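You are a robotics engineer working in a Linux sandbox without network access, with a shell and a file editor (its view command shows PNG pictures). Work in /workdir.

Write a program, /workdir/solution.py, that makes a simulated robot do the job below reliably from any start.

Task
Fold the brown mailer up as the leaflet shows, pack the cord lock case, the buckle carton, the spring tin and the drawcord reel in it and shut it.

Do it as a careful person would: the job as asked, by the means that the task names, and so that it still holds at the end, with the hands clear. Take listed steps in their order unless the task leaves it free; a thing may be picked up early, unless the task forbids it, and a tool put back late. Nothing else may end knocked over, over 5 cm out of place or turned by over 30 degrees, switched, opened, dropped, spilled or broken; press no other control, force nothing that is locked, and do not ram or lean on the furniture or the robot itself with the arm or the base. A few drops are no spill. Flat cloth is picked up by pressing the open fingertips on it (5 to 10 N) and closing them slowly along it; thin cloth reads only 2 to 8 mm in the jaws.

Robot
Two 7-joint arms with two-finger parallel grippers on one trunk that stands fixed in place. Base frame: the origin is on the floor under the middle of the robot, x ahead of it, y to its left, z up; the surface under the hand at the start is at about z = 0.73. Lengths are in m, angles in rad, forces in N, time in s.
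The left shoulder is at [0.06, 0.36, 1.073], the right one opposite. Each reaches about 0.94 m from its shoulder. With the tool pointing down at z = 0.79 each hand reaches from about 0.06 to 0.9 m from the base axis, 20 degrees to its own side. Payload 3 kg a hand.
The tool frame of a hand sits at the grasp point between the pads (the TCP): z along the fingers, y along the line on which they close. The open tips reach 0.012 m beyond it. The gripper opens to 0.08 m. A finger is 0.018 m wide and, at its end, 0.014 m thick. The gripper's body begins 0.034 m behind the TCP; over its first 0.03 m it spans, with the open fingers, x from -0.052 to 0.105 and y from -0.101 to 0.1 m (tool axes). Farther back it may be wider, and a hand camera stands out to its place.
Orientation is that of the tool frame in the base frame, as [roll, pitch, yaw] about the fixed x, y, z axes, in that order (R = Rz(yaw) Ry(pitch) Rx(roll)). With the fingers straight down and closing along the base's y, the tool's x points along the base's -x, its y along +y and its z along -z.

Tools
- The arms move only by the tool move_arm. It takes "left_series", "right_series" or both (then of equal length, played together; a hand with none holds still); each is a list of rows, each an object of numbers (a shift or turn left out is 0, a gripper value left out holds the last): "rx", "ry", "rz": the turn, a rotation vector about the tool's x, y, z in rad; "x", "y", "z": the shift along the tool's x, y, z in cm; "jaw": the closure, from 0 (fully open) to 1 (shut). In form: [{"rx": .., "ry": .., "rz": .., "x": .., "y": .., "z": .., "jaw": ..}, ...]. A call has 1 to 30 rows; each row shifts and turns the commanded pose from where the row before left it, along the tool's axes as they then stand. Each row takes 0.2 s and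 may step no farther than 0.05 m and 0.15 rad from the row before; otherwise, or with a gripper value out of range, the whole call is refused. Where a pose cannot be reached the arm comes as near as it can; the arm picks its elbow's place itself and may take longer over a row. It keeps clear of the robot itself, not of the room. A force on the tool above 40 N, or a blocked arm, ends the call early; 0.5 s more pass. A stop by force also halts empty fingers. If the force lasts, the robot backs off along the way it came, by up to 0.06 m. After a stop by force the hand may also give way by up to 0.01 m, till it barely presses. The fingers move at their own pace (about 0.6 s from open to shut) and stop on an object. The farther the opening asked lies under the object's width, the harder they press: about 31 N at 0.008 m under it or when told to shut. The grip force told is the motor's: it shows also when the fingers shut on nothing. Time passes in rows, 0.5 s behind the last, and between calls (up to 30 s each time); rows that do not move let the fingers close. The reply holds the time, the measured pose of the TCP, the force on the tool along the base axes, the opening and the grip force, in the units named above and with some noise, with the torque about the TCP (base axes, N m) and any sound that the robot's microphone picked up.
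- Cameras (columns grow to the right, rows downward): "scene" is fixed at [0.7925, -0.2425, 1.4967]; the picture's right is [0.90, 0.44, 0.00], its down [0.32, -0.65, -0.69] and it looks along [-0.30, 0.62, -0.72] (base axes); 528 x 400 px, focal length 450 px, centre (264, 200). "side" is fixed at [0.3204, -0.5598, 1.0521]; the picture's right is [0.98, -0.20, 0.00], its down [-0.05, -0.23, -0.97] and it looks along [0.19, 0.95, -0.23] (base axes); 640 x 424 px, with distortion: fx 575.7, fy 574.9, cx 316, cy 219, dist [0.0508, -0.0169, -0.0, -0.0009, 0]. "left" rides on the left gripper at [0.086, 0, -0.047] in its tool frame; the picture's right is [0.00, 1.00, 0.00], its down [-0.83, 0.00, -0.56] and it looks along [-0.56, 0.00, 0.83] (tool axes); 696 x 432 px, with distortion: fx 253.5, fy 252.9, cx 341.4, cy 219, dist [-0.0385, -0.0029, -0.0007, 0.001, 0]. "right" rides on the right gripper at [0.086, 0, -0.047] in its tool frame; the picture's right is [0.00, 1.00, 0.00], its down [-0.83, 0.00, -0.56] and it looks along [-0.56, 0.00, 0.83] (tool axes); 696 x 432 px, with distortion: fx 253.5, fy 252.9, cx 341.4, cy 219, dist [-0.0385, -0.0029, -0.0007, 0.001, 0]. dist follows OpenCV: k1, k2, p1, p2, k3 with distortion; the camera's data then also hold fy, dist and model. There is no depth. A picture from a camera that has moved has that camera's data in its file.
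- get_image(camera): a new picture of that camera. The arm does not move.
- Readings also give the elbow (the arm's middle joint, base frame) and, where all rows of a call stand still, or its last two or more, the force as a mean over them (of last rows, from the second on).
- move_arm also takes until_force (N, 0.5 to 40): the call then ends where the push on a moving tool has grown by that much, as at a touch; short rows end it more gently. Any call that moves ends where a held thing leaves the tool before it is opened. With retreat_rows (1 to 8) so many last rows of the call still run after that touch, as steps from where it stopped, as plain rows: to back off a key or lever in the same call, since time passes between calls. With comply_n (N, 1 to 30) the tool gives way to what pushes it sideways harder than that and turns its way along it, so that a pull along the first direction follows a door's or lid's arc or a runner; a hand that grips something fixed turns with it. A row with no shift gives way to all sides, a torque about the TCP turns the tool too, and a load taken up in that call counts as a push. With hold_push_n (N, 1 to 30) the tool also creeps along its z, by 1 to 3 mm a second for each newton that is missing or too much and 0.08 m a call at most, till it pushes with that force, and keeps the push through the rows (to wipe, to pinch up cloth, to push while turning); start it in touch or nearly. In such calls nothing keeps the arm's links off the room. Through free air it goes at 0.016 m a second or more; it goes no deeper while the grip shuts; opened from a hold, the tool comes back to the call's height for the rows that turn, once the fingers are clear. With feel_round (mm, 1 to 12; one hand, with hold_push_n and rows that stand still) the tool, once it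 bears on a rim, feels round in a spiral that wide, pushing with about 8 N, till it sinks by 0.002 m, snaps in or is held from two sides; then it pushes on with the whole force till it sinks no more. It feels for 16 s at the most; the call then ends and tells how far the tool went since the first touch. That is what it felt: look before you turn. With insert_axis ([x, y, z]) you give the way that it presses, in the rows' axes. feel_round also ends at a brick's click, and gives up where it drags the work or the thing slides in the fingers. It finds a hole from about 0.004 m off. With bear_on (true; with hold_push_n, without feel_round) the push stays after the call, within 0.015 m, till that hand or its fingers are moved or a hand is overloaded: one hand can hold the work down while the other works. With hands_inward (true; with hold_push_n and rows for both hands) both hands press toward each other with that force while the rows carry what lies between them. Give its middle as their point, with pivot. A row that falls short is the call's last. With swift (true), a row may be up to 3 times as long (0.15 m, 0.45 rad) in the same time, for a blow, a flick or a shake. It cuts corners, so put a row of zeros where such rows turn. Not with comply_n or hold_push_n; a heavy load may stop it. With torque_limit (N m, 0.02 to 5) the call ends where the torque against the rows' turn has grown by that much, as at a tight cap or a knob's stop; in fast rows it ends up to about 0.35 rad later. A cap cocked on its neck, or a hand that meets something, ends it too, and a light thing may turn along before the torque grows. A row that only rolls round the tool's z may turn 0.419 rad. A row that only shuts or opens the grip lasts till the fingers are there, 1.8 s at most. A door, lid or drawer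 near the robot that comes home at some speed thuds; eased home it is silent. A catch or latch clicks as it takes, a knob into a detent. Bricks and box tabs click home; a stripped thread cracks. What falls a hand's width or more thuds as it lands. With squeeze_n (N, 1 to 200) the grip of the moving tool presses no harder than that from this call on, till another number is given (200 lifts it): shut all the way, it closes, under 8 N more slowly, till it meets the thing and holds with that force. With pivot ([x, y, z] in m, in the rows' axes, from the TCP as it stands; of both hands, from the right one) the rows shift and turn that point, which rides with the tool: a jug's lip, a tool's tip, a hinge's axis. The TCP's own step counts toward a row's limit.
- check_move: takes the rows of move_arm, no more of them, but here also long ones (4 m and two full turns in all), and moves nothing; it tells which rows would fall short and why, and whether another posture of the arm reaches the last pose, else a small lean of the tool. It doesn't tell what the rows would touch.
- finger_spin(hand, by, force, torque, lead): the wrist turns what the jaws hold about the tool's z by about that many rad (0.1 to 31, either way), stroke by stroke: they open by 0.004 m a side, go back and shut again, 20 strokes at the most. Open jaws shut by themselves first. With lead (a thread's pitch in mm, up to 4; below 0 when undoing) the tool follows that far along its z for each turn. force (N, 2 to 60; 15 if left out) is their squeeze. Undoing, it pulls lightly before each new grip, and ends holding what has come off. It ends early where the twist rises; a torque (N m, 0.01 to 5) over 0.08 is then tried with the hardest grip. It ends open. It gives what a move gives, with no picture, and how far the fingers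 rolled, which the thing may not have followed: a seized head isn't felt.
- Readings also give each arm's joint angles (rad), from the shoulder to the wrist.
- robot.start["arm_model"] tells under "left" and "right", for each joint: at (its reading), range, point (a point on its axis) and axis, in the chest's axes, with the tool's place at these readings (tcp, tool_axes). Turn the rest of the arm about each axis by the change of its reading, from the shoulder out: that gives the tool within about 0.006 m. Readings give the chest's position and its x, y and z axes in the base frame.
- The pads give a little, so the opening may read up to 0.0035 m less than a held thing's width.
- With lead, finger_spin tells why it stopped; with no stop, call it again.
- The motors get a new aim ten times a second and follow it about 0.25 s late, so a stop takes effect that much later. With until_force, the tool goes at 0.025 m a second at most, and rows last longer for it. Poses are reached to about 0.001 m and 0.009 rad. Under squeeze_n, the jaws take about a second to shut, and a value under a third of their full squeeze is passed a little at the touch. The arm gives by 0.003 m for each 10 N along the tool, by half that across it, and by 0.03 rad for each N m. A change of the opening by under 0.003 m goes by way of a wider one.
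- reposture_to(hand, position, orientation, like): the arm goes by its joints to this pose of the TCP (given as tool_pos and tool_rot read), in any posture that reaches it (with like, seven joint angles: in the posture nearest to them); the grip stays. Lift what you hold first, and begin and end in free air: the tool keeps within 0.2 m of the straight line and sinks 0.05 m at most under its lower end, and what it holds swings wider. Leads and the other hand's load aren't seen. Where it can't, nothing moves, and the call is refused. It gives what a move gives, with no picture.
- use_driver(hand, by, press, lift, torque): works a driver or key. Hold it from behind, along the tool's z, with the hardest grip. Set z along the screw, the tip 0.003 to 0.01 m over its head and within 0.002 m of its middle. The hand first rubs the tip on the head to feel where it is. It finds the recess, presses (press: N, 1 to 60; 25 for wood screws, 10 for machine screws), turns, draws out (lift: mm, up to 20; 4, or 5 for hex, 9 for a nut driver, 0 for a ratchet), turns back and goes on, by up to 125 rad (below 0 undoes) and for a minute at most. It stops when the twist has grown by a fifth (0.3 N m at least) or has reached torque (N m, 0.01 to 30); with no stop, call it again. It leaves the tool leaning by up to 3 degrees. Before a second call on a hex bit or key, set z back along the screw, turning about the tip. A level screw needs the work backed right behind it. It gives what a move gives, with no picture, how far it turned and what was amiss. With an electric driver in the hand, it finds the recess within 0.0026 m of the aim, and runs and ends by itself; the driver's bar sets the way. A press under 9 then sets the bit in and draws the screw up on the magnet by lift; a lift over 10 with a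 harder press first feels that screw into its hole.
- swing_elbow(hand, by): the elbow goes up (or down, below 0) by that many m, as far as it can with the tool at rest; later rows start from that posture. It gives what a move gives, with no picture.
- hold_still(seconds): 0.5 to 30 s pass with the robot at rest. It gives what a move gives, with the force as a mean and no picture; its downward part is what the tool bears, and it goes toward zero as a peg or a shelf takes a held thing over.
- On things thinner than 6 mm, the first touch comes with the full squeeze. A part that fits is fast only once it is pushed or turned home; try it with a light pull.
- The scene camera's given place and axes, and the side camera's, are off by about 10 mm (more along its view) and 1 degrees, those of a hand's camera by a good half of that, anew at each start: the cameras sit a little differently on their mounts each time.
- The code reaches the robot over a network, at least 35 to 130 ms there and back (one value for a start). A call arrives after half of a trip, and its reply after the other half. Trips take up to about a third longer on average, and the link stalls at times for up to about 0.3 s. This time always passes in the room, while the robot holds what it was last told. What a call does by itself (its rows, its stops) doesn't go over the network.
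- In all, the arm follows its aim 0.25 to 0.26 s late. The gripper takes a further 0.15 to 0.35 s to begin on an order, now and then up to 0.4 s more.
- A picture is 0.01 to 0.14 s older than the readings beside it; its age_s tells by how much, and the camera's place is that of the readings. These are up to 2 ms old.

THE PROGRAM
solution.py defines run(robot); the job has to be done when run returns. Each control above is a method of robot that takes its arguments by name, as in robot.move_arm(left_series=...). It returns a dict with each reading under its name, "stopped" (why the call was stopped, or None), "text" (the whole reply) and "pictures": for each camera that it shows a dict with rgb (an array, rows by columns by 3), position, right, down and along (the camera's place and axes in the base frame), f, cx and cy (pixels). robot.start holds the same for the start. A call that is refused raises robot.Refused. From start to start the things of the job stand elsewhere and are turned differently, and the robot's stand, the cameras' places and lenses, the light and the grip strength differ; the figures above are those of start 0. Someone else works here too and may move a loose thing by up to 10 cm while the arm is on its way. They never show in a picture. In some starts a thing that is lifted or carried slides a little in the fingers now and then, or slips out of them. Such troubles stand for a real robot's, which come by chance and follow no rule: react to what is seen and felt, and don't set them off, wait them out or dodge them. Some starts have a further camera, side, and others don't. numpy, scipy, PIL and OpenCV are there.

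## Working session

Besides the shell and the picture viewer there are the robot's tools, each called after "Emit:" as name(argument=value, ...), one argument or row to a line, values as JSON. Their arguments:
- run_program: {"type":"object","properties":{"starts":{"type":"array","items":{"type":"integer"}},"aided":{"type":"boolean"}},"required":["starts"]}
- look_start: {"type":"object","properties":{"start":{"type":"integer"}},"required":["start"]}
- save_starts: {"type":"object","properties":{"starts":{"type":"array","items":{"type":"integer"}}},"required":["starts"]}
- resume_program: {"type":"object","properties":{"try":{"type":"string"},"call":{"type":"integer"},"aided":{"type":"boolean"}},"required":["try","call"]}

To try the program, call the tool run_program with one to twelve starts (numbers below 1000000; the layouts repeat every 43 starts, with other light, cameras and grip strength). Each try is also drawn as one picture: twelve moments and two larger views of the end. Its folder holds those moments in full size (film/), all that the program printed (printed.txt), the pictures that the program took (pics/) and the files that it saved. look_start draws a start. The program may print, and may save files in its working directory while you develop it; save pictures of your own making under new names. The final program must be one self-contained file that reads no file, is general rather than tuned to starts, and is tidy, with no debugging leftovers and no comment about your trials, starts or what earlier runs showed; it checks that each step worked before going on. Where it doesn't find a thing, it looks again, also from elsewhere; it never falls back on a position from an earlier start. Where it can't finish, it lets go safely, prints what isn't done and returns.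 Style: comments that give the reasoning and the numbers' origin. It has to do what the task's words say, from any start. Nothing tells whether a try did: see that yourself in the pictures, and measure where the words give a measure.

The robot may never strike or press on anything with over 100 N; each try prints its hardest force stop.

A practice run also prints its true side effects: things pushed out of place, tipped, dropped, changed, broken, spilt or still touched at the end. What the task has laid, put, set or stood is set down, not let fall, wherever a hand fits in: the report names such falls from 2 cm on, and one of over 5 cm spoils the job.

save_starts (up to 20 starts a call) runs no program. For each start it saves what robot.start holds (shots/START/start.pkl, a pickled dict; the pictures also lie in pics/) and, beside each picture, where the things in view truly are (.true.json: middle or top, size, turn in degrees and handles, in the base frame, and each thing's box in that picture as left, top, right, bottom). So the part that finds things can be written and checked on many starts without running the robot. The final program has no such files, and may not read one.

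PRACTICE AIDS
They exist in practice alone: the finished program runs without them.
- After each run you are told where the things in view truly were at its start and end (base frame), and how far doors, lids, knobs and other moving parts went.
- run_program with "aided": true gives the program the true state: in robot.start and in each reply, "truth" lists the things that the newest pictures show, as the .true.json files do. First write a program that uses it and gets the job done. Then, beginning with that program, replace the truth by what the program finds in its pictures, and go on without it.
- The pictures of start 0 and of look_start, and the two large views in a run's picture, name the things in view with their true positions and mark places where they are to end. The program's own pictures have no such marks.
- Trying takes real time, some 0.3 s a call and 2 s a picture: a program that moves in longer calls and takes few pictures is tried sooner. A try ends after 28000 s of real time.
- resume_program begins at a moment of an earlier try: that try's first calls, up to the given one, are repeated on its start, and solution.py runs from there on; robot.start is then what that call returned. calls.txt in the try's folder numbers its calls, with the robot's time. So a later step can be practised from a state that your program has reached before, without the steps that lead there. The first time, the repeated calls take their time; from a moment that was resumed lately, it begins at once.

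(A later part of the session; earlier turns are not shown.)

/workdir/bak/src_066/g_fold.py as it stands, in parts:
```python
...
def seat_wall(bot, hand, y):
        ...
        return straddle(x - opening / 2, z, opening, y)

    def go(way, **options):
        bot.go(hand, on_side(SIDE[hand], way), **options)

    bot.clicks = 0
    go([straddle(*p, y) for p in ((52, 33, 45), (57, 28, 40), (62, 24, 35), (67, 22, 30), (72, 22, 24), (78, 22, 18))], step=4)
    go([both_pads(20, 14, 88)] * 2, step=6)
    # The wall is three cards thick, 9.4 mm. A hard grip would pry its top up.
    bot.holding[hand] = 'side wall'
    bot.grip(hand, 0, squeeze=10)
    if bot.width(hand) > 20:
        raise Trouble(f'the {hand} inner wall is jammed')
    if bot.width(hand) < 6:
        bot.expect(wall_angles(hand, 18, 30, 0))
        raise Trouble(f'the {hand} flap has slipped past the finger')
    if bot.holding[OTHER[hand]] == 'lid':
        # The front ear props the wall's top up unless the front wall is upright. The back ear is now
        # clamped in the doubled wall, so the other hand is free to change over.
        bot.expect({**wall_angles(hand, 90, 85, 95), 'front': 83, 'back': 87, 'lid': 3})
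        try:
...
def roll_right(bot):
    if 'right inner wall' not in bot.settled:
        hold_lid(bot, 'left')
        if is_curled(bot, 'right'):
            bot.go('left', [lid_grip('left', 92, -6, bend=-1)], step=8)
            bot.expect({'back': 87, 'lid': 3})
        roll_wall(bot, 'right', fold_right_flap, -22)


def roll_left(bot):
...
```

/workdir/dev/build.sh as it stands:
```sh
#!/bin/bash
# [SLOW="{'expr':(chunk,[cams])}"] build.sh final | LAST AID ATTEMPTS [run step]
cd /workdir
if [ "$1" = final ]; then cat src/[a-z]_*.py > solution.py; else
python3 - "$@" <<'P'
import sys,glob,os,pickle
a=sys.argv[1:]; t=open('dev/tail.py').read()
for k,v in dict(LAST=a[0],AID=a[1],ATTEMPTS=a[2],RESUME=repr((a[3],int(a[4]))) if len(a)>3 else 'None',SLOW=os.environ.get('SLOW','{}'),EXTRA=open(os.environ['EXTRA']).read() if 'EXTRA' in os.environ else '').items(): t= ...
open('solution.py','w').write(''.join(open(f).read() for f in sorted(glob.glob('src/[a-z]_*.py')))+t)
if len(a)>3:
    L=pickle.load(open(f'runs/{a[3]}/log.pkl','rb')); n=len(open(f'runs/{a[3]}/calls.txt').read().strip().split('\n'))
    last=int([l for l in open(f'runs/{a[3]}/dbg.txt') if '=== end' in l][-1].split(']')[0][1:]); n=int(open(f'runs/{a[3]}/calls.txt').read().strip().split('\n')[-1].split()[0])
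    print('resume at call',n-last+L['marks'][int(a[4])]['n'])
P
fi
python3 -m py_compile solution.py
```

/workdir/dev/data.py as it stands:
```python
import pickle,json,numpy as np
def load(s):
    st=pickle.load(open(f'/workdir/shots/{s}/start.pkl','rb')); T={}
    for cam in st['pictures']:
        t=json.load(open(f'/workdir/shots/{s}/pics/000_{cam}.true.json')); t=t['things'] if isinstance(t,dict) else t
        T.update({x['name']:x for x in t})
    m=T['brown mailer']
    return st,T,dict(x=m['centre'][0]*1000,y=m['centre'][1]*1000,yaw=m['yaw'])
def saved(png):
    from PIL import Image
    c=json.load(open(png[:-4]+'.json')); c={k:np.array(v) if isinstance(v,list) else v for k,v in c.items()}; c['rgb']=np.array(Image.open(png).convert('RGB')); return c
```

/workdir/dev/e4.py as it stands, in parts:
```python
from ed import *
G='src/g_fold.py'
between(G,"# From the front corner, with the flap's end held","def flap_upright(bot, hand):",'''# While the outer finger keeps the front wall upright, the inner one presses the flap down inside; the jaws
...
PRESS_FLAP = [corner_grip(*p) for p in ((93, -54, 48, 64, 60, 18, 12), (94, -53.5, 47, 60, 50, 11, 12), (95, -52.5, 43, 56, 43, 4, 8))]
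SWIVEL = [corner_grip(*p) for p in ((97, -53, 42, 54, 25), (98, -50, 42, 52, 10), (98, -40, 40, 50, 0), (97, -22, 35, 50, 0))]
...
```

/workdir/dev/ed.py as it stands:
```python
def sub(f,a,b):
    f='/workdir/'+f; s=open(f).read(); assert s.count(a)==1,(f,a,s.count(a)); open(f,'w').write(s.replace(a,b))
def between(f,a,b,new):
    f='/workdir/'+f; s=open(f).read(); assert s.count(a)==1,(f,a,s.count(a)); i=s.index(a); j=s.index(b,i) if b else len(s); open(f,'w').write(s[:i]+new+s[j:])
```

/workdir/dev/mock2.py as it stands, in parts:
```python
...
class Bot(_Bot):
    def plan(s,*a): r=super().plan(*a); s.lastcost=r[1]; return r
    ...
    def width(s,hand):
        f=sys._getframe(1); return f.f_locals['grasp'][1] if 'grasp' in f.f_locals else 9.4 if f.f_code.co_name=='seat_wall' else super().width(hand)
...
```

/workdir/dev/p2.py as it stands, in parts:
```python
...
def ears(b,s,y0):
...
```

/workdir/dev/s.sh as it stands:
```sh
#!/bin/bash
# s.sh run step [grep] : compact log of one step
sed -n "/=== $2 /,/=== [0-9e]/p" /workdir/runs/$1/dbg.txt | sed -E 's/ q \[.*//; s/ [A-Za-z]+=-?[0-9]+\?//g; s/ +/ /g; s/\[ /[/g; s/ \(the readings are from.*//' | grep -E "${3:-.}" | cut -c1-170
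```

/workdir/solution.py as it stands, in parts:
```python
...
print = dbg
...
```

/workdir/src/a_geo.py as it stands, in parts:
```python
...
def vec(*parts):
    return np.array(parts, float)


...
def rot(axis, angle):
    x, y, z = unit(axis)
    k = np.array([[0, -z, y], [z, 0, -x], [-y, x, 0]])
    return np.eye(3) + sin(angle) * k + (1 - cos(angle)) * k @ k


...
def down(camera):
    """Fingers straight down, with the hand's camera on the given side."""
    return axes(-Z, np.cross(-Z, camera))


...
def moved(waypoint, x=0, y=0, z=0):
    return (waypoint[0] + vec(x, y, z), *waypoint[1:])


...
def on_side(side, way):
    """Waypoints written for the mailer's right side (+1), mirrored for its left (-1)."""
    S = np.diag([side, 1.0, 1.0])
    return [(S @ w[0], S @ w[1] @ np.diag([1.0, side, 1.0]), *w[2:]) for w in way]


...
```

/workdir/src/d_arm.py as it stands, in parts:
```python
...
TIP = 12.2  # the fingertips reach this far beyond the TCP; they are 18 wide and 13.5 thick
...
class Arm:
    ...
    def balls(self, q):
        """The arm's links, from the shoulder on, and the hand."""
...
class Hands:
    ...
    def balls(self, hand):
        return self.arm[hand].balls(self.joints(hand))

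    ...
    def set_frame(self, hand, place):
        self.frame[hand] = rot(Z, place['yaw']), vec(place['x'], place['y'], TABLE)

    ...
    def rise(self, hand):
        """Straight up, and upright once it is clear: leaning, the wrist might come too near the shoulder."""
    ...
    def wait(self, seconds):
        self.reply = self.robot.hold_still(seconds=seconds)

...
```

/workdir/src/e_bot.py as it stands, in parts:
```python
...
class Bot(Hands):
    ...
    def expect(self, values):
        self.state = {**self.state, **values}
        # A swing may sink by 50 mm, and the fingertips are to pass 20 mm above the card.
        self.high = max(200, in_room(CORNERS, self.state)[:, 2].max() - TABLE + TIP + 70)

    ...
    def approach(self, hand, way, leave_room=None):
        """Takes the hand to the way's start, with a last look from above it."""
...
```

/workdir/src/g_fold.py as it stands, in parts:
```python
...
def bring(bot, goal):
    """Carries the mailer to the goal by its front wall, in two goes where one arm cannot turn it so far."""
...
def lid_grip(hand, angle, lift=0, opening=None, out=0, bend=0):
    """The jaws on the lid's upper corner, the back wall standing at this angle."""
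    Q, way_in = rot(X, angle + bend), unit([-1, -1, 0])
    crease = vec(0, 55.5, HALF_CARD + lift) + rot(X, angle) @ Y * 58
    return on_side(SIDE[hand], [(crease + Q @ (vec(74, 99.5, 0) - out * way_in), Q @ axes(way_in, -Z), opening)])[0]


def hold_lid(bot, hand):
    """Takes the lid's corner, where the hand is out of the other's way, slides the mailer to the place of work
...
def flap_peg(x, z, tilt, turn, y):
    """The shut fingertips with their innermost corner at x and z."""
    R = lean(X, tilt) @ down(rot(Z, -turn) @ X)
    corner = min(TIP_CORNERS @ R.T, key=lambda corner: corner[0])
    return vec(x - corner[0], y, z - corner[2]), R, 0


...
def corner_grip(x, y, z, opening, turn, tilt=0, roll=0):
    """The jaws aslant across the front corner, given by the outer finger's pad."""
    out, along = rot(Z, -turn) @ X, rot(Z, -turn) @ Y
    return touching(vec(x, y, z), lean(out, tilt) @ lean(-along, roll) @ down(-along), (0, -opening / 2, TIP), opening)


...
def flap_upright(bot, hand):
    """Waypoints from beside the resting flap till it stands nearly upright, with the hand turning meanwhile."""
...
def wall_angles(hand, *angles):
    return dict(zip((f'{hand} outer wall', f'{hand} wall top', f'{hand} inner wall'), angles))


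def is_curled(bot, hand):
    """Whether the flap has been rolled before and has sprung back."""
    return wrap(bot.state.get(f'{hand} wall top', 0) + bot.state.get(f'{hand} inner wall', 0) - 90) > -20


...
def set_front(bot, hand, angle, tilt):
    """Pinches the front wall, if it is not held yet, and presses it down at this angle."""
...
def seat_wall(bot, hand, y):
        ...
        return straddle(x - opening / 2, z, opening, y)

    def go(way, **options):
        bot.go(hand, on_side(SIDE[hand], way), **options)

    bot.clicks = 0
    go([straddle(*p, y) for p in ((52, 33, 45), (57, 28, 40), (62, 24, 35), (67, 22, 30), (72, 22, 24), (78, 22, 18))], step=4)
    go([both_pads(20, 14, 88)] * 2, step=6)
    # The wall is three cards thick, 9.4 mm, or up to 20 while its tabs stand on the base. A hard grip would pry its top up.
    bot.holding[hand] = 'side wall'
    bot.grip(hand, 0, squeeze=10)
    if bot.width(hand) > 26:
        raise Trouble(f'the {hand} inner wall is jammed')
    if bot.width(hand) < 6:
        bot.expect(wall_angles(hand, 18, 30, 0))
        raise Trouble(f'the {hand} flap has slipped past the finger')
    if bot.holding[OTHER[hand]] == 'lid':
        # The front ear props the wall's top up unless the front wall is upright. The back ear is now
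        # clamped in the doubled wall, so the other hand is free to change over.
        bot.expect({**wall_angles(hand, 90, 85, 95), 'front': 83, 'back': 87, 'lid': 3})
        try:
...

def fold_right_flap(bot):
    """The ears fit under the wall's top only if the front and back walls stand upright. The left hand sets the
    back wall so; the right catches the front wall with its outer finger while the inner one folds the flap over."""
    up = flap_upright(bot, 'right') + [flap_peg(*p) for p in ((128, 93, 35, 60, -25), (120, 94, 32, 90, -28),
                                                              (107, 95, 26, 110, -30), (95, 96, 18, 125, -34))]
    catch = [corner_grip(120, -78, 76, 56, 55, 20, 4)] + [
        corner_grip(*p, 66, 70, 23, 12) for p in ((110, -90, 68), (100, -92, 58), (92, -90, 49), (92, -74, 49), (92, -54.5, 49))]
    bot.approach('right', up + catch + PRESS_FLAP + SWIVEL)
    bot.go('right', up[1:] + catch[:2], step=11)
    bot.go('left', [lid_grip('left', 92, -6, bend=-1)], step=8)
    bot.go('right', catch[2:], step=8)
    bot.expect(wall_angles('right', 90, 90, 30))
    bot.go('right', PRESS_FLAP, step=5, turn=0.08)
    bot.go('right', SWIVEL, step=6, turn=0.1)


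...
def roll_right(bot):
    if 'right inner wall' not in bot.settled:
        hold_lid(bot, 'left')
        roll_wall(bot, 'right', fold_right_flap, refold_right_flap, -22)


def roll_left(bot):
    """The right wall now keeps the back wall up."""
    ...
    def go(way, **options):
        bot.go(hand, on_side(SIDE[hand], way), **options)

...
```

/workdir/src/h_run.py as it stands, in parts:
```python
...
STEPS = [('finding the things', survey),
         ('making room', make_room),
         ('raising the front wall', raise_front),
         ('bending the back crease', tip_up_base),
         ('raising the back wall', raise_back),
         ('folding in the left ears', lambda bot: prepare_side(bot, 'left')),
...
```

```bash
cd /workdir/dev; cat > x_mock.py <<'E'
def probe(bot):
    hold_lid(bot,'right'); bot.go('right', [lid_grip('right', 92, -6, bend=-1)], step=8)
    bot.set_frame('left',bot.state); o=[]
    catch = [corner_grip(120, -78, 76, 56, 55, 20, 4)] + [corner_grip(*p, 66, 70, 23, 12) for p in ((110, -90, 68), (100, -92, 58), (92, -90, 49), (92, -74, 49), (92, -54.5, 49))]
    r=flap_upright(bot, 'left'); pegs=[flap_peg(*p) for p in ((128, 93, 35, 60, -25), (120, 94, 32, 90, -28),(107, 95, 26, 110, -30), (95, 96, 18, 125, -34))]
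    up = r + pegs
    for k in (0,2,6,7,8,9,10):
        q,c=bot.plan('left',on_side(-1,(up+catch+PRESS_FLAP+SWIVEL)[k:]),bot.balls('right')); a=bot.arm['left']
        print(k,round(c),q[0],q.min(0),q.max(0))
    print(a.low,a.high)
STEPS[7]=('probe',probe)
E
(LAST=7 X=x_mock.py python3 mock2.py 13 > m1.txt 2>&1 &  LAST=7 X=x_mock.py python3 mock2.py 1 > m2.txt 2>&1; wait); cat m1.txt m2.txt | cut -c1-150
```

```text
0 762 [-1.7  0.7  2.1  2.5 -0.7  1.1 -0.8] [-1.7 -0.2 -1.   2.3 -1.  -0.2 -0.9] [1.7 1.  2.1 2.8 1.2 1.1 1.2]
2 753 [-1.7  0.7  2.1  2.5 -0.7  1.1 -0.7] [-1.7 -0.2 -1.   2.3 -1.  -0.2 -0.9] [1.7 0.9 2.1 2.8 1.2 1.1 1.2]
6 707 [-1.5  0.7  2.   2.4 -0.7  1.1 -0.6] [-1.5 -0.3 -1.1  2.3 -0.9 -0.2 -0.9] [1.7 0.9 2.  2.8 1.2 1.1 1.2]
7 33 [-0.9 -0.8  1.2  2.4  0.8  1.2 -1.2] [-1.8 -0.8  1.2  2.3  0.3  0.  -2. ] [-0.6 -0.3  2.4  2.6  1.8  1.2  0.9]
8 99 [-1.  -1.   1.2  2.4  0.9  1.3 -0.8] [-1.6 -1.   1.2  2.3  0.7  0.3 -1.5] [-0.8 -0.6  2.2  2.6  1.8  1.3  0.9]
9 123 [-1.  -1.   1.2  2.4  1.   1.4 -0.3] [-1.5 -1.1  1.2  2.3  0.8  0.4 -0.9] [-0.9 -0.7  2.1  2.6  1.8  1.4  1. ]
10 65 [-0.8 -0.6  1.2  2.4  0.6  1.1  0.3] [-1.8 -0.6  1.2  2.3 -0.4 -0.1 -0.4] [-0.8  0.3  2.5  2.6  1.8  1.1  1. ]
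[-2.9 -1.7 -2.9  0.1 -2.9 -0.6 -3.6] [2.9 1.7 2.9 3.  2.9 3.1 2.1]
13 X420/490 Y24 sim 314 cpu 25 []   3:c14 6:RING(-3, 10, 'fold_back_ear')
0 14 [-1.  -0.8  1.   2.5  0.7  1.2 -2. ] [-2.1 -0.8  1.   2.4 -0.4 -0.  -2.7] [-1.   0.4  2.5  2.7  2.1  1.2  0.8]
2 16 [-1.  -0.8  1.1  2.5  0.7  1.2 -2. ] [-2.1 -0.8  1.1  2.4 -0.4 -0.1 -2.7] [-1.   0.4  2.6  2.6  2.1  1.2  0.8]
6 12 [ 0.7 -0.4 -0.4  2.5 -0.2  0.9 -1.1] [ 0.7 -0.4 -1.2  2.4 -0.4 -0.1 -2.6] [ 1.7  0.6 -0.4  2.7  2.2  1.   0.8]
7 19 [-0.9 -0.8  1.1  2.5  0.8  1.2 -1.4] [-2.  -0.8  1.1  2.4 -0.4 -0.1 -2.1] [-0.9  0.4  2.6  2.6  2.1  1.2  0.8]
8 54 [-1.  -1.   1.2  2.5  0.9  1.3 -0.9] [-1.8 -1.   1.2  2.4  0.6  0.2 -1.6] [-0.8 -0.5  2.2  2.7  1.9  1.3  0.5]
9 119 [-1.1 -1.1  1.2  2.4  1.   1.4 -0.4] [-1.6 -1.1  1.2  2.4  0.8  0.4 -1. ] [-0.9 -0.7  2.1  2.7  1.9  1.4  0.7]
10 187 [-1.9  0.5  2.3  2.5 -0.4  1.   1.1] [-1.9 -0.4 -1.2  2.4 -0.4 -0.5 -0.1] [1.7 0.5 2.3 2.9 1.3 1.  1.1]
[-2.9 -1.7 -2.9  0.1 -2.9 -0.6 -3.6] [2.9 1.7 2.9 3.  2.9 3.1 2.1]
1 X420/490 Y84 sim 323 cpu 20 [c]   6:RING(-2, 10, 'fold_back_ear')
```

```bash
cd /workdir/dev; cp ../bak/src_066/g_fold.py /tmp/g66.py; python3 - <<'E'
from ed import *
G='src/g_fold.py'
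open('/workdir/'+G,'w').write(open('/tmp/g66.py').read())
sub(G,'''    if bot.width(hand) > 20:
''','''    if bot.width(hand) > 26:
''')
sub(G,"    # The wall is three cards thick, 9.4 mm. A hard grip would pry its top up.\n","    # The wall is three cards thick, 9.4 mm, or up to 20 while its tabs stand on the base. A hard grip would pry its top up.\n")
sub(G,'''        hold_lid(bot, 'left')
        if is_curled(bot, 'right'):
            bot.go('left', [lid_grip('left', 92, -6, bend=-1)], step=8)
            bot.expect({'back': 87, 'lid': 3})
''','''        if is_curled(bot, 'right'):
            bring(bot, bot.place)
            set_front(bot, 'left', 90, 25)
        else:
            hold_lid(bot, 'left')
''')
E
cd ..; SLOW="{'fn==\"push_curled\" and n>5':(2,[])}" EXTRA=dev/x_inj2.py dev/build.sh 7 0 2 066_start56 7
```

```text
resume at call 168
```

Emit:
resume_program(
  try="066_start56",
  call=168,
  aided=true,
)

```text
start 56: the program ran to its end; ended at 443 s after 42 calls; force stops 0; side effects: none; picture: runs/069_start56/film.png
truly, at the start (base frame, m): brown mailer middle [0.483, 0.067, 0.731], turned -59.0 degrees; cord lock case middle [0.648, 0.37, 0.741], turned 87.0 degrees; brown mailer inside top [0.486, 0.069, 0.733], turned -59.0 degrees; buckle carton middle [0.767, 0.368, 0.74], turned -1.0 degrees; spring tin middle [0.507, 0.355, 0.74], turned -108.0 degrees; drawcord reel middle [0.461, 0.42, 0.74], turned -178.0 degrees; brown mailer front wall middle [0.41, 0.023, 0.731], turned to 0.0 degrees (shut 90.0, open 0.0); brown mailer back wall middle [0.555, 0.11, 0.731], turned to -0.0 degrees (shut 90.0, open 0.0); brown mailer right outer wall middle [0.545, -0.039, 0.731], turned to -0.0 degrees (shut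 90.0, open 0.0); brown mailer right front ear middle [0.47, -0.074, 0.731], turned to -0.0 degrees (shut 90.0, open 0.0); brown mailer left inner wall middle [0.387, 0.227, 0.731], turned to 0.0 degrees (shut 90.0, open 0.0); brown mailer right back ear middle [0.613, 0.011, 0.731], turned to 0.0 degrees (shut 90.0, open 0.0); brown mailer right wall top middle [0.562, -0.066, 0.731], turned to 0.0 degrees (shut 90.0, open 0.0); brown mailer left outer wall middle [0.42, 0.172, 0.731], turned to -0.0 degrees (shut 90.0, open 0.0); brown mailer left front ear middle [0.353, 0.122, 0.731], turned to -0.0 degrees (shut 90.0, open 0.0); brown mailer left back ear middle [0.495, 0.207, 0.731], turned to 0.0 degrees (shut 90.0, open 0.0)
truly, at the end (base frame, m): brown mailer middle [0.386, -0.032, 0.784], turned -67.0 degrees; cord lock case middle [0.648, 0.37, 0.741], turned 87.0 degrees; brown mailer inside top [0.388, -0.031, 0.781], turned -67.0 degrees; buckle carton middle [0.767, 0.368, 0.74], turned -1.0 degrees; spring tin middle [0.507, 0.355, 0.74], turned -108.0 degrees; drawcord reel middle [0.461, 0.42, 0.74], turned -178.0 degrees; brown mailer front wall middle [0.39, -0.03, 0.854], turned to 71.7 degrees (shut 90.0, open 0.0); brown mailer right front ear middle [0.44, -0.115, 0.835], turned to 72.3 degrees (shut 90.0, open 0.0); brown mailer left front ear middle [0.363, 0.066, 0.835], turned to 67.3 degrees (shut 90.0, open 0.0); brown mailer right inner wall middle [0.48, -0.104, 0.805], turned to 60.4 degrees (shut 90.0, open 0.0); brown mailer left inner wall middle [0.355, 0.146, 0.798], turned to 1.2 degrees (shut 90.0, open 0.0); brown mailer right wall top middle [0.478, -0.134, 0.8], turned to 46.6 degrees (shut 90.0, open 0.0); brown mailer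 left wall top middle [0.353, 0.115, 0.793], turned to 1.2 degrees (shut 90.0, open 0.0); brown mailer right outer wall middle [0.449, -0.127, 0.791], turned to 50.3 degrees (shut 90.0, open 0.0); brown mailer left outer wall middle [0.351, 0.083, 0.788], turned to 26.7 degrees (shut 90.0, open 0.0); brown mailer right back ear middle [0.466, -0.104, 0.755], turned to 71.5 degrees (shut 90.0, open 0.0)
truly, parts that move: brown mailer front wall turns from 90 (shut) to 0 (open) degrees: 0 at the start, 0 to 89.6 on the way, 71.7 at the end; brown mailer back wall turns from 90 (shut) to 0 (open) degrees: -0 at the start, -0 to 77.1 on the way, 71.8 at the end; brown mailer right outer wall turns from 90 (shut) to 0 (open) degrees: -0 at the start, -0 to 92.4 on the way, 50.3 at the end; brown mailer right front ear turns from 90 (shut) to 0 (open) degrees: -0 at the start, -0 to 95.2 on the way, 72.3 at the end; brown mailer left inner wall turns from 90 (shut) to 0 (open) degrees: 0 at the start, 0 to 1.2 on the way, 1.2 at the end; brown mailer right back ear turns from 90 (shut) to 0 (open) degrees: 0 at the start, 0 to 100.6 on the way, 71.5 at the end; brown mailer right wall top turns from 90 (shut) to 0 (open) degrees: 0 at the start, 0 to 98.2 on the way, 46.6 at the end; brown mailer left outer wall turns from 90 (shut) to 0 (open) degrees: -0 at the start, -0 to 34.7 on the way, 26.7 at the end
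[42] === end t=443 real 170 F=72 B=72? rO=50 rfe=72 rbe=72 r
```

```bash
cd /workdir; R=$(ls -d runs/069* | head -1 | xargs basename); dev/s.sh $R 7 | grep -v "pic" | cut -c1-170 | sed -n '/set_front/,$p' | head -44
```

```text
[26] set_front:1798 l [-68 -55 48] e [0.4 0.1 4.1] F [0.1 -0.4 10.4] w 2.9 | F=89 B=76 rfe=85 lO=11 lfe=70 lbe=74 M(-1,1,2) y0 t0
[27] swing r cost 36.1 [1.3 -0.2 -0.7 2.3 -0.1 0.9 0.6] 
[28] LOOK r 0.97 err(0.9,2.2) -0.1 lO37(+27) rfe73(-12) rP13(-43) rI62(+36)
[29] approach:976 r [116 -22 102] e [-1. 0.8 -0.6] F [0.8 0.1 0.6] w 79.5 | F=89 rO=43 rfe=85 rbe=71 rP=56 lO=10 lfe=71 lbe=74 rI=26 M(-1,-2,2) y0 t0
[30] push_curled:1789 r [71 -22 83] e [-0.1 0.4 -0.3] F [1.8 1.5 0.4] w 79.9 | F=90 rO=87 rfe=89 rbe=90 rP=54 lO=10 lfe=71 lbe=74 rI=26 M(-1,-2,2) y0 t0
[31] push_curled:1790 r [80 -22 76] e [0.2 -0.2 0.1] F [1.9 -0.2 0.2] w 56.0 | F=90 rO=87 rfe=89 rbe=90 rP=51 lO=10 lfe=71 lbe=74 rI=26 M(-1,-2,1) y0 t0
[32] push_curled:1790 r [80 -22 76] e [0.1 -0.2 0.2] F [1.5 0.3 -0.8] w 55.5 | F=90 rO=87 rfe=89 rbe=90 rP=51 lO=10 lfe=71 lbe=74 rI=26 M(-1,-2,1) y0 t0
[33] push_curled:1790 r [72 -22 58] e [-0.5 0.4 1.7] F [-1.2 -0.8 3.1] w 50.5 | F=90 rO=90 rfe=90 rbe=96 rP=50 lO=10 lfe=71 lbe=74 rI=63 M(-1,-2,1) y0 t0
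[34] push_curled:1790 r [72 -22 47] e [-0.8 0.2 2.2] F [-0.5 0.4 4.4] w 50.5 | F=90 rO=90 rfe=90 rbe=95 rP=45 lO=10 lfe=71 lbe=74 rI=80 M(-1,-2,1) y0 t0
[35] seat_wall:1811 r [87 -22 34] e [-7.7 1.1 10.2] F [-12.2 -4.9 20.8] w 32.2 | F=89 rO=89 rfe=90 rbe=89 rP=32 lO=10 lfe=71 lbe=74 rI=109 M(0,-2,1) y0 t0
[36] seat_wall:1812 r [88 -22 32] e [-8.5 1.1 11.9] F [-12.4 -2.7 23.6] w 31.7 | F=89 rO=89 rfe=90 rbe=89 rP=32 lO=10 lfe=71 lbe=74 rI=110 M(0,-2,1) y0 t0
[37] seat_wall:1815 r [88 -22 32] e [-8.4 1.1 12.1] F [-13.6 -3.3 23.9] w 32.5 | F=89 rO=89 rfe=90 rbe=89 rP=33 lO=11 lfe=71 lbe=74 rI=109 M(0,-2,1) y0 t0
rolling in the right wall: the right inner wall is jammed
[38] release:992 l [-93 -55 117] e [0.5 -0.2 0.4] F [0.1 0.1 1.1] w 50.3 | F=76 B=71 rO=89 rfe=89 rbe=89 rP=34 lO=21 lfe=68 rI=108 M(4,3,1) y0 t0
[39] let_go:1001 l [-93 -55 291] e [-0.3 0.1 0.6] F [-0.3 1.1 -0.2] w 50.3 | F=76 B=72 rO=89 rfe=89 rbe=89 rP=34 lfe=68 rI=108 M(4,3,1) y0 t0
[40] release:992 r [88 -22 107] e [0.3 -0.1 -0.4] F [-0.5 0.2 0.2] w 50.7 | F=74 B=72 rO=88 rfe=89 rbe=89 rP=42 lfe=68 rI=90 M(20,-11,61) y1 t19
[41] STOP stopped in row 5 (right hand): the held thing left the tool; the commanded pose is now the measured one
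[42] after_stop:741 r [88 -22 291] e [0.1 -1.1 0.6] F [-0.4 0.1 0.4] w 50.4 | F=72 rO=50 rfe=72 rbe=72 rP=47 lO=27 lfe=67 rI=60 M(55,-102,54) y19 t71
[42] let_go:1001 r [88 -22 291] e [0.1 -1.1 0.6] F [-0.4 0.1 0.4] w 50.4 | F=72 rO=50 rfe=72 rbe=72 rP=47 lO=27 lfe=67 rI=60 M(55,-102,54) y19 t71
Not done: rolling in the right wall
[42] === end t=443 real 170 F=72 rO=50 rfe=72 rbe=72 rP=47 lO=27 lfe=67 rI=60 M(56,-99,54) y19 t71
```

```bash
cd /workdir/dev; python3 - <<'E'
from ed import *
G='src/g_fold.py'
sub(G,'''        if is_curled(bot, 'right'):
            bring(bot, bot.place)
            set_front(bot, 'left', 90, 25)
        else:
            hold_lid(bot, 'left')
''','''        hold_lid(bot, 'left')
        if is_curled(bot, 'right'):
            unroll_right_flap(bot)
''')
sub(G,'''def fold_right_flap(bot):''','''def unroll_right_flap(bot):
    """Strokes the curled flap flat on the table, between the ears; its creases keep a third of their bend."""
    # The hand turns as soon as it is beyond the wing, so that its body passes over the ears.
    way = [(vec(x, -5, z + TIP), rot(Z, turn) @ down(-Y), 0) for x, z, turn in
           ((50, 110, 0), (50, 52, 0), (120, 52, 0), (145, 38, 45), (175, 22, 90), (194, 7, 90), (196, 1, 90))]
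    bot.approach('right', way)
    bot.go('right', way[1:], step=10, turn=0.12)
    bot.wait(4)
    bot.expect(wall_angles('right', 14, 18, 16))
    bot.go('right', [moved(way[-1], 25, 0, 30)], step=15)
    bot.rise('right')


def fold_right_flap(bot):''')
E
cd ..; SLOW="{'fn in(\"unroll_right_flap\",\"fold_right_flap\") and n>2':(1,[])}" EXTRA=dev/x_inj2.py dev/build.sh 7 0 2 066_start56 7
```

```text
resume at call 168
```

Emit:
resume_program(
  try="066_start56",
  call=168,
  aided=true,
)

```text
start 56: the program ran to its end; ended at 505 s after 96 calls; force stops 1, the hardest at 40 N; side effects: none; picture: runs/070_start56/film.png
truly, at the start (base frame, m): brown mailer middle [0.483, 0.067, 0.731], turned -59.0 degrees; cord lock case middle [0.648, 0.37, 0.741], turned 87.0 degrees; brown mailer inside top [0.486, 0.069, 0.733], turned -59.0 degrees; buckle carton middle [0.767, 0.368, 0.74], turned -1.0 degrees; spring tin middle [0.507, 0.355, 0.74], turned -108.0 degrees; drawcord reel middle [0.461, 0.42, 0.74], turned -178.0 degrees; brown mailer front wall middle [0.41, 0.023, 0.731], turned to 0.0 degrees (shut 90.0, open 0.0); brown mailer back wall middle [0.555, 0.11, 0.731], turned to -0.0 degrees (shut 90.0, open 0.0); brown mailer right outer wall middle [0.545, -0.039, 0.731], turned to -0.0 degrees (shut 90.0, open 0.0); brown mailer right front ear middle [0.47, -0.074, 0.731], turned to -0.0 degrees (shut 90.0, open 0.0); brown mailer left inner wall middle [0.387, 0.227, 0.731], turned to 0.0 degrees (shut 90.0, open 0.0); brown mailer right back ear middle [0.613, 0.011, 0.731], turned to 0.0 degrees (shut 90.0, open 0.0); brown mailer right wall top middle [0.562, -0.066, 0.731], turned to 0.0 degrees (shut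 90.0, open 0.0); brown mailer left outer wall middle [0.42, 0.172, 0.731], turned to -0.0 degrees (shut 90.0, open 0.0); brown mailer left front ear middle [0.353, 0.122, 0.731], turned to -0.0 degrees (shut 90.0, open 0.0); brown mailer left back ear middle [0.495, 0.207, 0.731], turned to 0.0 degrees (shut 90.0, open 0.0)
truly, at the end (base frame, m): brown mailer middle [0.487, 0.028, 0.731], turned -89.0 degrees; cord lock case middle [0.648, 0.37, 0.741], turned 87.0 degrees; brown mailer inside top [0.491, 0.028, 0.733], turned -89.0 degrees; buckle carton middle [0.767, 0.368, 0.74], turned -1.0 degrees; spring tin middle [0.507, 0.355, 0.74], turned -108.0 degrees; drawcord reel middle [0.461, 0.42, 0.74], turned -178.0 degrees; brown mailer tuck flap middle [0.584, 0.03, 0.918], turned to 0.7 degrees (shut 90.0, open 0.0); brown mailer left lid wing middle [0.566, 0.133, 0.841], turned to -0.1 degrees (shut 90.0, open 0.0); brown mailer right lid wing middle [0.57, -0.074, 0.841], turned to 1.1 degrees (shut 90.0, open 0.0); brown mailer lid middle [0.568, 0.03, 0.841], turned to 1.3 degrees (shut 90.0, open 0.0); brown mailer left inner wall middle [0.483, 0.197, 0.785], turned to 1.0 degrees (shut 90.0, open 0.0); brown mailer right front ear middle [0.445, -0.072, 0.765], turned to 67.7 degrees (shut 90.0, open 0.0); brown mailer left back ear middle [0.524, 0.125, 0.764], turned to 73.8 degrees (shut 90.0, open 0.0); brown mailer right inner wall middle [0.49, -0.144, 0.774], turned to 23.7 degrees (shut 90.0, open 0.0); brown mailer left wall top middle [0.484, 0.172, 0.766], turned to 0.9 degrees (shut 90.0, open 0.0); brown mailer right back ear middle [0.529, -0.07, 0.764], turned to 68.3 degrees (shut 90.0, open 0.0)
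truly, parts that move: brown mailer front wall turns from 90 (shut) to 0 (open) degrees: 0 at the start, 0 to 86 on the way, 69.3 at the end; brown mailer back wall turns from 90 (shut) to 0 (open) degrees: -0 at the start, -0 to 79.6 on the way, 76.2 at the end; brown mailer right outer wall turns from 90 (shut) to 0 (open) degrees: -0 at the start, -0 to 93.1 on the way, 15.7 at the end; brown mailer right front ear turns from 90 (shut) to 0 (open) degrees: -0 at the start, -0 to 99.2 on the way, 67.7 at the end; brown mailer left inner wall turns from 90 (shut) to 0 (open) degrees: 0 at the start, 0 to 1.1 on the way, 1 at the end; brown mailer right back ear turns from 90 (shut) to 0 (open) degrees: 0 at the start, 0 to 105.9 on the way, 68.3 at the end; brown mailer right wall top turns from 90 (shut) to 0 (open) degrees: 0 at the start, -9.3 to 97.8 on the way, 15.4 at the end; brown mailer left outer wall turns from 90 (shut) to 0 (open) degrees: -0 at the start, -0 to 34.7 on the way, 34.7 at the end
[96] === end t=505 real 290 F=69? B=76? rO=16? rfe=68 rbe=68
```

```bash
cd /workdir; R=$(ls -d runs/070* | head -1 | xargs basename); dev/s.sh $R 7 | grep -v "pic" | sed -E 's/ l(O|fe|be)=[0-9]+//g; s/_right_flap//' | cut -c1-150 | sed -n '/unroll/,$p' | head -52
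```

```text
[51] unroll:1871 r [50 -5 64] e [-0.1 -0.1 -0.3] F [0.4 -1.3 0.7] w 0.1 | F=71 B=80 rO=45 rfe=68 rbe=76 rP=56 rI=26 M(-1,-1,2) y-0 t0
[52] unroll:1871 r [120 -5 64] e [-0.3 -0.3 0.3] F [0.8 0.5 0.6] w 0.1 | rO=32 rfe=68 rbe=69 rP=39 rI=18 M(-1,-1,2) y-0 t0
[53] unroll:1871 r [145 -5 50] e [-0.8 -0.2 -0.2] F [-1.7 -0.9 -0.4] w 0.1 | rO=16 rfe=68 rbe=69 rP=29 L=3 rI=15 M(-1,-1,3) y1 t1
[54] unroll:1871 r [175 -5 34] e [-0.1 0.2 0.1] F [-0. -0.1 0.5] w 0.1 | rfe=68 rbe=69 rP=21 L=3 rI=11 M(0,-1,1) y1 t0
[55] unroll:1871 r [194 -5 19] e [-0.7 -0.3 0.7] F [-1. 0.4 0.3] w 0.1 | rfe=68 rbe=69 L=3 rI=8 M(0,-1,2) y1 t0
[56] STOP stopped in row 1 (right hand): the force on the tool passed its limit at 40 N
[57] after_stop:740 l [-74 77 153] e [0.1 1.4 3.7] F [1.2 0.8 9.8] w 2.9 | rfe=68 rbe=69 rP=-9 L=3 rI=9 M(3,-1,2) y1 t0
[58] after_stop:741 r [196 -5 13] e [-0.5 -0.6 2.2] F [-0.3 -3.6 7.5] w 0.1 | rfe=68 rbe=69 rP=-9 L=3 rI=9 M(0,-1,2) y1 t0
[58] unroll:1871 r [196 -5 13] e [-0.5 -0.6 2.2] F [-0.3 -3.6 7.5] w 0.1 | rfe=68 rbe=69 rP=-9 L=3 rI=9 M(0,-1,2) y1 t0
[60] unroll:1874 r [221 -5 43] e [-0.3 -0.2 -0.6] F [-0.4 -0.1 0.2] w 0.1 | rO=4 rfe=68 rbe=69 L=3 rI=16 M(1,-2,2) y-0 t0
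[61] unroll:1875 r [221 -5 298] e [-0.2 0.5 -1.1] F [0. 0.4 -1.1] w 0.1 | B=78 L=4 M(1,-2,2) y-0 t0
[62] swing r cost 23.2 [-1.6 0.7 2.1 2.5 -0.7 1.1 -0.7] 
[63] LOOK r 1.00 err(-0.1,1.1) 0.0 lfe73(+5) rbe73(+4) rfe73(+5) rO13(+8) rP12(+11) rI11(-5)
[64] approach:976 r [244 -28 58] e [0.6 0. -0.1] F [-1.7 0.5 0.7] w 0.1 | B=78 rO=12 rfe=68 rP=6 L=4 rI=18 M(0,-1,2) y-0 t0
[65] fold:1888 r [244 -28 18] e [1.4 -0.2 2.5] F [2.6 -1.4 9.9] w 0.1 | rO=12 rfe=68 rP=6 L=4 rI=18 M(0,-1,2) y-0 t0
[66] fold:1888 r [219 -28 18] e [1.1 -0.3 0.1] F [0.4 -0.4 -1.1] w 0.1 | rO=12 rfe=68 rbe=69 rP=6 L=4 rI=18 M(0,-1,2) y-0 t0
[67] fold:1888 r [209 -28 40] e [-0.3 0.3 0.3] F [0. 0.1 -0.3] w 0.1 | rO=13 rfe=68 rbe=69 rP=6 L=4 rI=18 M(0,-1,2) y-0 t0
[68] fold:1888 r [195 -28 61] e [-0.2 -0.2 0.6] F [0.8 0.5 -0.4] w 0.1 | rO=21 rfe=68 rbe=69 rP=11 L=4 rI=20 M(0,-1,2) y-0 t0
[69] fold:1888 r [177 -28 79] e [-1.3 -0.8 0.3] F [0.5 -0.2 0.1] w 0.1 | rO=32 rfe=68 rbe=69 rP=16 L=4 rI=22 M(0,-1,2) y-0 t0
[70] fold:1888 r [157 -28 93] e [0.6 -0.3 0.2] F [-0.2 -0.4 -0.1] w 0.1 | rO=37 rfe=68 rbe=70 rP=27 L=4 rI=27 M(0,-1,2) y-0 t0
[71] fold:1888 r [154 -25 93] e [0.7 -0.1 -0.3] F [1.4 -0.8 0.4] w 0.1 | rO=38 rfe=68 rbe=71 rP=31 L=4 rI=29 M(0,-1,2) y-0 t0
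[72] fold:1888 r [148 -25 94] e [0.5 0.1 -0. ] F [1.4 -0.1 0. ] w 0.1 | rO=40 rfe=68 rbe=72 rP=34 L=4 rI=31 M(0,-1,2) y1 t0
[73] fold:1888 r [138 -28 97] e [0.5 -0.1 0.6] F [1.3 -0.6 -0.6] w 0.1 | rO=43 rfe=68 rbe=73 rP=38 L=4 rI=32 M(0,-1,2) y1 t0
[74] fold:1888 r [127 -30 99] e [0.5 -1. 0.8] F [0.1 -0.3 -0.1] w 0.1 | rO=48 rfe=69 rbe=75 rP=41 L=4 rI=34 M(0,-1,2) y-0 t0
[75] fold:1888 r [114 -34 103] e [0.3 -0.6 0.6] F [0.7 -0. 0. ] w 0.1 | rO=52 rfe=71 rbe=77 rP=43 L=4 rI=34 M(0,-2,2) y-0 t0
[76] fold:1888 r [107 -60 97] e [0.5 -0.1 0.6] F [-0.5 -0.7 0.4] w 55.6 | F=66 rO=24 rfe=68 rbe=69 rP=18 L=4 rI=24 M(0,-2,2) y-0 t0
[77] fold:1888 r [99 -67 92] e [1.4 0.5 0.4] F [1. -0.1 0. ] w 65.9 | F=66 rO=24 rfe=68 rbe=69 rP=18 L=4 rI=24 M(0,-2,2) y-0 t0
[78] fold:1889 l [-74 52 153] e [0.2 2.2 6.1] F [1. 0.7 15.5] w 2.9 | F=66 rO=20 rfe=68 rbe=68 rP=18 L=7 rI=24 M(2,-3,2) y0 t0
[79] fold:1890 r [89 -69 82] e [0.3 -0.4 -0.4] F [0.2 -0. -0.7] w 65.9 | F=66 rO=19 rfe=68 rbe=68 rP=18 L=6 rI=24 M(-1,-2,2) y-0 t0
[80] fold:1890 r [81 -67 73] e [0.7 -0. 0.8] F [0.5 -0. 0.2] w 65.9 | F=66 rO=19 rfe=68 rbe=68 rP=18 L=6 rI=24 M(-1,-2,2) y-0 t0
[81] fold:1890 r [81 -51 73] e [0.4 -0.5 0.3] F [-0. -0.8 -0.5] w 65.9 | F=70 rO=19 rfe=68 rbe=68 rP=18 L=6 rI=24 M(-1,-2,2) y-0 t0
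[82] fold:1890 r [81 -31 73] e [1.5 -1.6 0.9] F [1.5 -2.9 1.1] w 65.8 | F=86 rO=18 rfe=68 rbe=68 rP=18 L=6 rI=24 M(0,-0,2) y2 t0
[83] fold:1892 r [77 -32 69] e [0.5 -1.4 0.2] F [0.6 -1.8 0.3] w 64.1 | F=86 rO=17 rfe=67 rbe=68 rP=17 L=6 rI=24 M(0,-0,2) y2 t0
[84] fold:1892 r [75 -34 64] e [0.5 -0.7 0.6] F [-0.8 -1.5 -0.4] w 60.6 | F=86 rO=16 rfe=67 rbe=68 rP=17 L=6 rI=24 M(0,-0,2) y1 t0
[85] fold:1892 r [74 -35 57] e [0.6 -0.5 0.7] F [1.5 -0.6 0.1] w 56.4 | F=76 rO=16 rfe=97 rbe=68 rP=17 L=6 rI=24 M(-2,-1,2) y-0 t0
[86] fold:1893 r [73 -42 54] e [0.1 -0.5 0.2] F [0.8 -0.3 0.7] w 54.5 | F=71 rO=16 rfe=76 rbe=68 rP=17 L=6 rI=24 M(-2,-1,2) y-0 t0
[87] fold:1893 r [72 -45 54] e [0.6 -0.3 0.4] F [1.2 -0.6 1. ] w 52.5 | F=71 rO=16 rfe=73 rbe=68 rP=17 L=6 rI=24 M(-2,-1,2) y-0 t0
[88] fold:1893 r [73 -40 52] e [0.2 -0.7 0.2] F [0.3 -0.3 -0.8] w 50.5 | F=71 rO=16 rfe=79 rbe=68 rP=17 L=6 rI=24 M(-2,-1,2) y-0 t0
[89] fold:1893 r [72 -22 47] e [0.5 -0.9 0.5] F [0.2 -1. 0.1] w 50.5 | F=71 rO=16 rfe=81 rbe=68 rP=17 L=6 rI=24 M(-2,-1,2) y-0 t0
[90] seat_wall:1811 r [87 -22 34] e [0.4 -0.3 -0.2] F [0.6 0.1 0.8] w 17.7 | F=71 rO=16 rfe=83 rbe=68 rP=17 L=6 rI=24 M(-2,-1,2) y-0 t0
[91] seat_wall:1812 r [88 -22 32] e [0.5 -0.9 -0.4] F [-0.2 0.5 0.1] w 13.7 | F=71 rO=16 rfe=84 rbe=68 rP=16 L=6 rI=24 M(-2,-1,2) y-0 t0
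[92] seat_wall:1815 r [88 -22 32] e [0.7 -0.7 -0.2] F [2.1 -1.2 -0.2] w 3.0 | F=70 rO=16 rfe=90 rbe=68 rP=16 L=6 rI=24 M(-2,-1,2) y-0 t0
rolling in the right wall: the right flap has slipped past the finger
[93] release:992 l [-116 51 210] e [-0.5 0.4 0.6] F [0.3 0.1 0.1] w 49.9 | F=70 B=78 rO=16 rfe=89 rbe=68 rP=15 rI=24 M(-0,-3,2) y1 t0
[94] let_go:1001 l [-116 51 298] e [-0.3 0.6 0.4] F [0. 0.1 -0.6] w 49.9 | F=70 B=77 rO=16 rfe=89 rbe=68 rP=15 rI=24 M(-0,-3,2) y1 t0
[95] release:992 r [88 -22 107] e [0.2 -0.6 -0.1] F [0.4 -1.1 -0.3] w 50.2 | F=69 B=76 rO=16 rfe=68 rbe=68 rP=15 rI=24 M(-3,-2,1) y1 t0
[96] let_go:1001 r [88 -22 298] e [0.1 -0.4 0. ] F [-0.8 0.3 -0.1] w 50.2 | rfe=68 rbe=68 rI=24 M(-3,-2,1) y1 t0
Not done: rolling in the right wall
[96] === end t=505 real 290 rfe=68 rbe=68 rI=24 M(-0,-3,1) y1 t0
```

```bash
cd /workdir; ls; ls src dev bak; wc -l src/*.py; ls runs | tail -20
```

```text
__pycache__
bak
dev
pics
runs
shots
solution.py
src
start0
bak:
src_058
src_060
src_062
src_063
src_064
src_065
src_066

dev:
all.sh
build.sh
costmap.py
data.py
e1.py
e2.py
e3.py
e4.py
e5.py
e6.py
e7.py
e8.py
e9.py
ed.py
edge.py
edge2.py
exp_ik.py
geo.py
ikfit.py
inbox.py
kin.py
lay.py
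lib0.py
lib1.py
lib2.py
lib3.py
lib4.py
m1.txt
m2.txt
mk.sh
mk3.sh
mk4.sh
mk43.py
mkinj.py
mock.py
mock2.py
mock3.py
mont.py
o1.py
ov.sh
p.sh
p1.py
p2.py
p3.py
pair.py
paths.py
rect.py
relook.py
rowsof.py
s.sh
st.py
t1.py
t2.py
t3.py
t32.py
t4.py
t5.py
t6.py
t7.py
tail.py
v1.py
v2.py
v3.py
v4.py
v5.py
v6.py
v7.py
x_drag.py
x_inj.py
x_inj2.py
x_mock.py

src:
a_geo.py
b_see.py
c_find.py
d_arm.py
e_bot.py
f_items.py
g_fold.py
h_run.py
   181 src/a_geo.py
   184 src/b_see.py
   137 src/c_find.py
   372 src/d_arm.py
   204 src/e_bot.py
   263 src/f_items.py
   749 src/g_fold.py
    45 src/h_run.py
  2135 total
065_start46
065_start47
065_start48
065_start50
066_start51
066_start52
066_start53
066_start54
066_start55
066_start56
066_start57
066_start58
066_start59
066_start61
066_start62
066_start83
067_start56
068_start56
069_start56
070_start56
```

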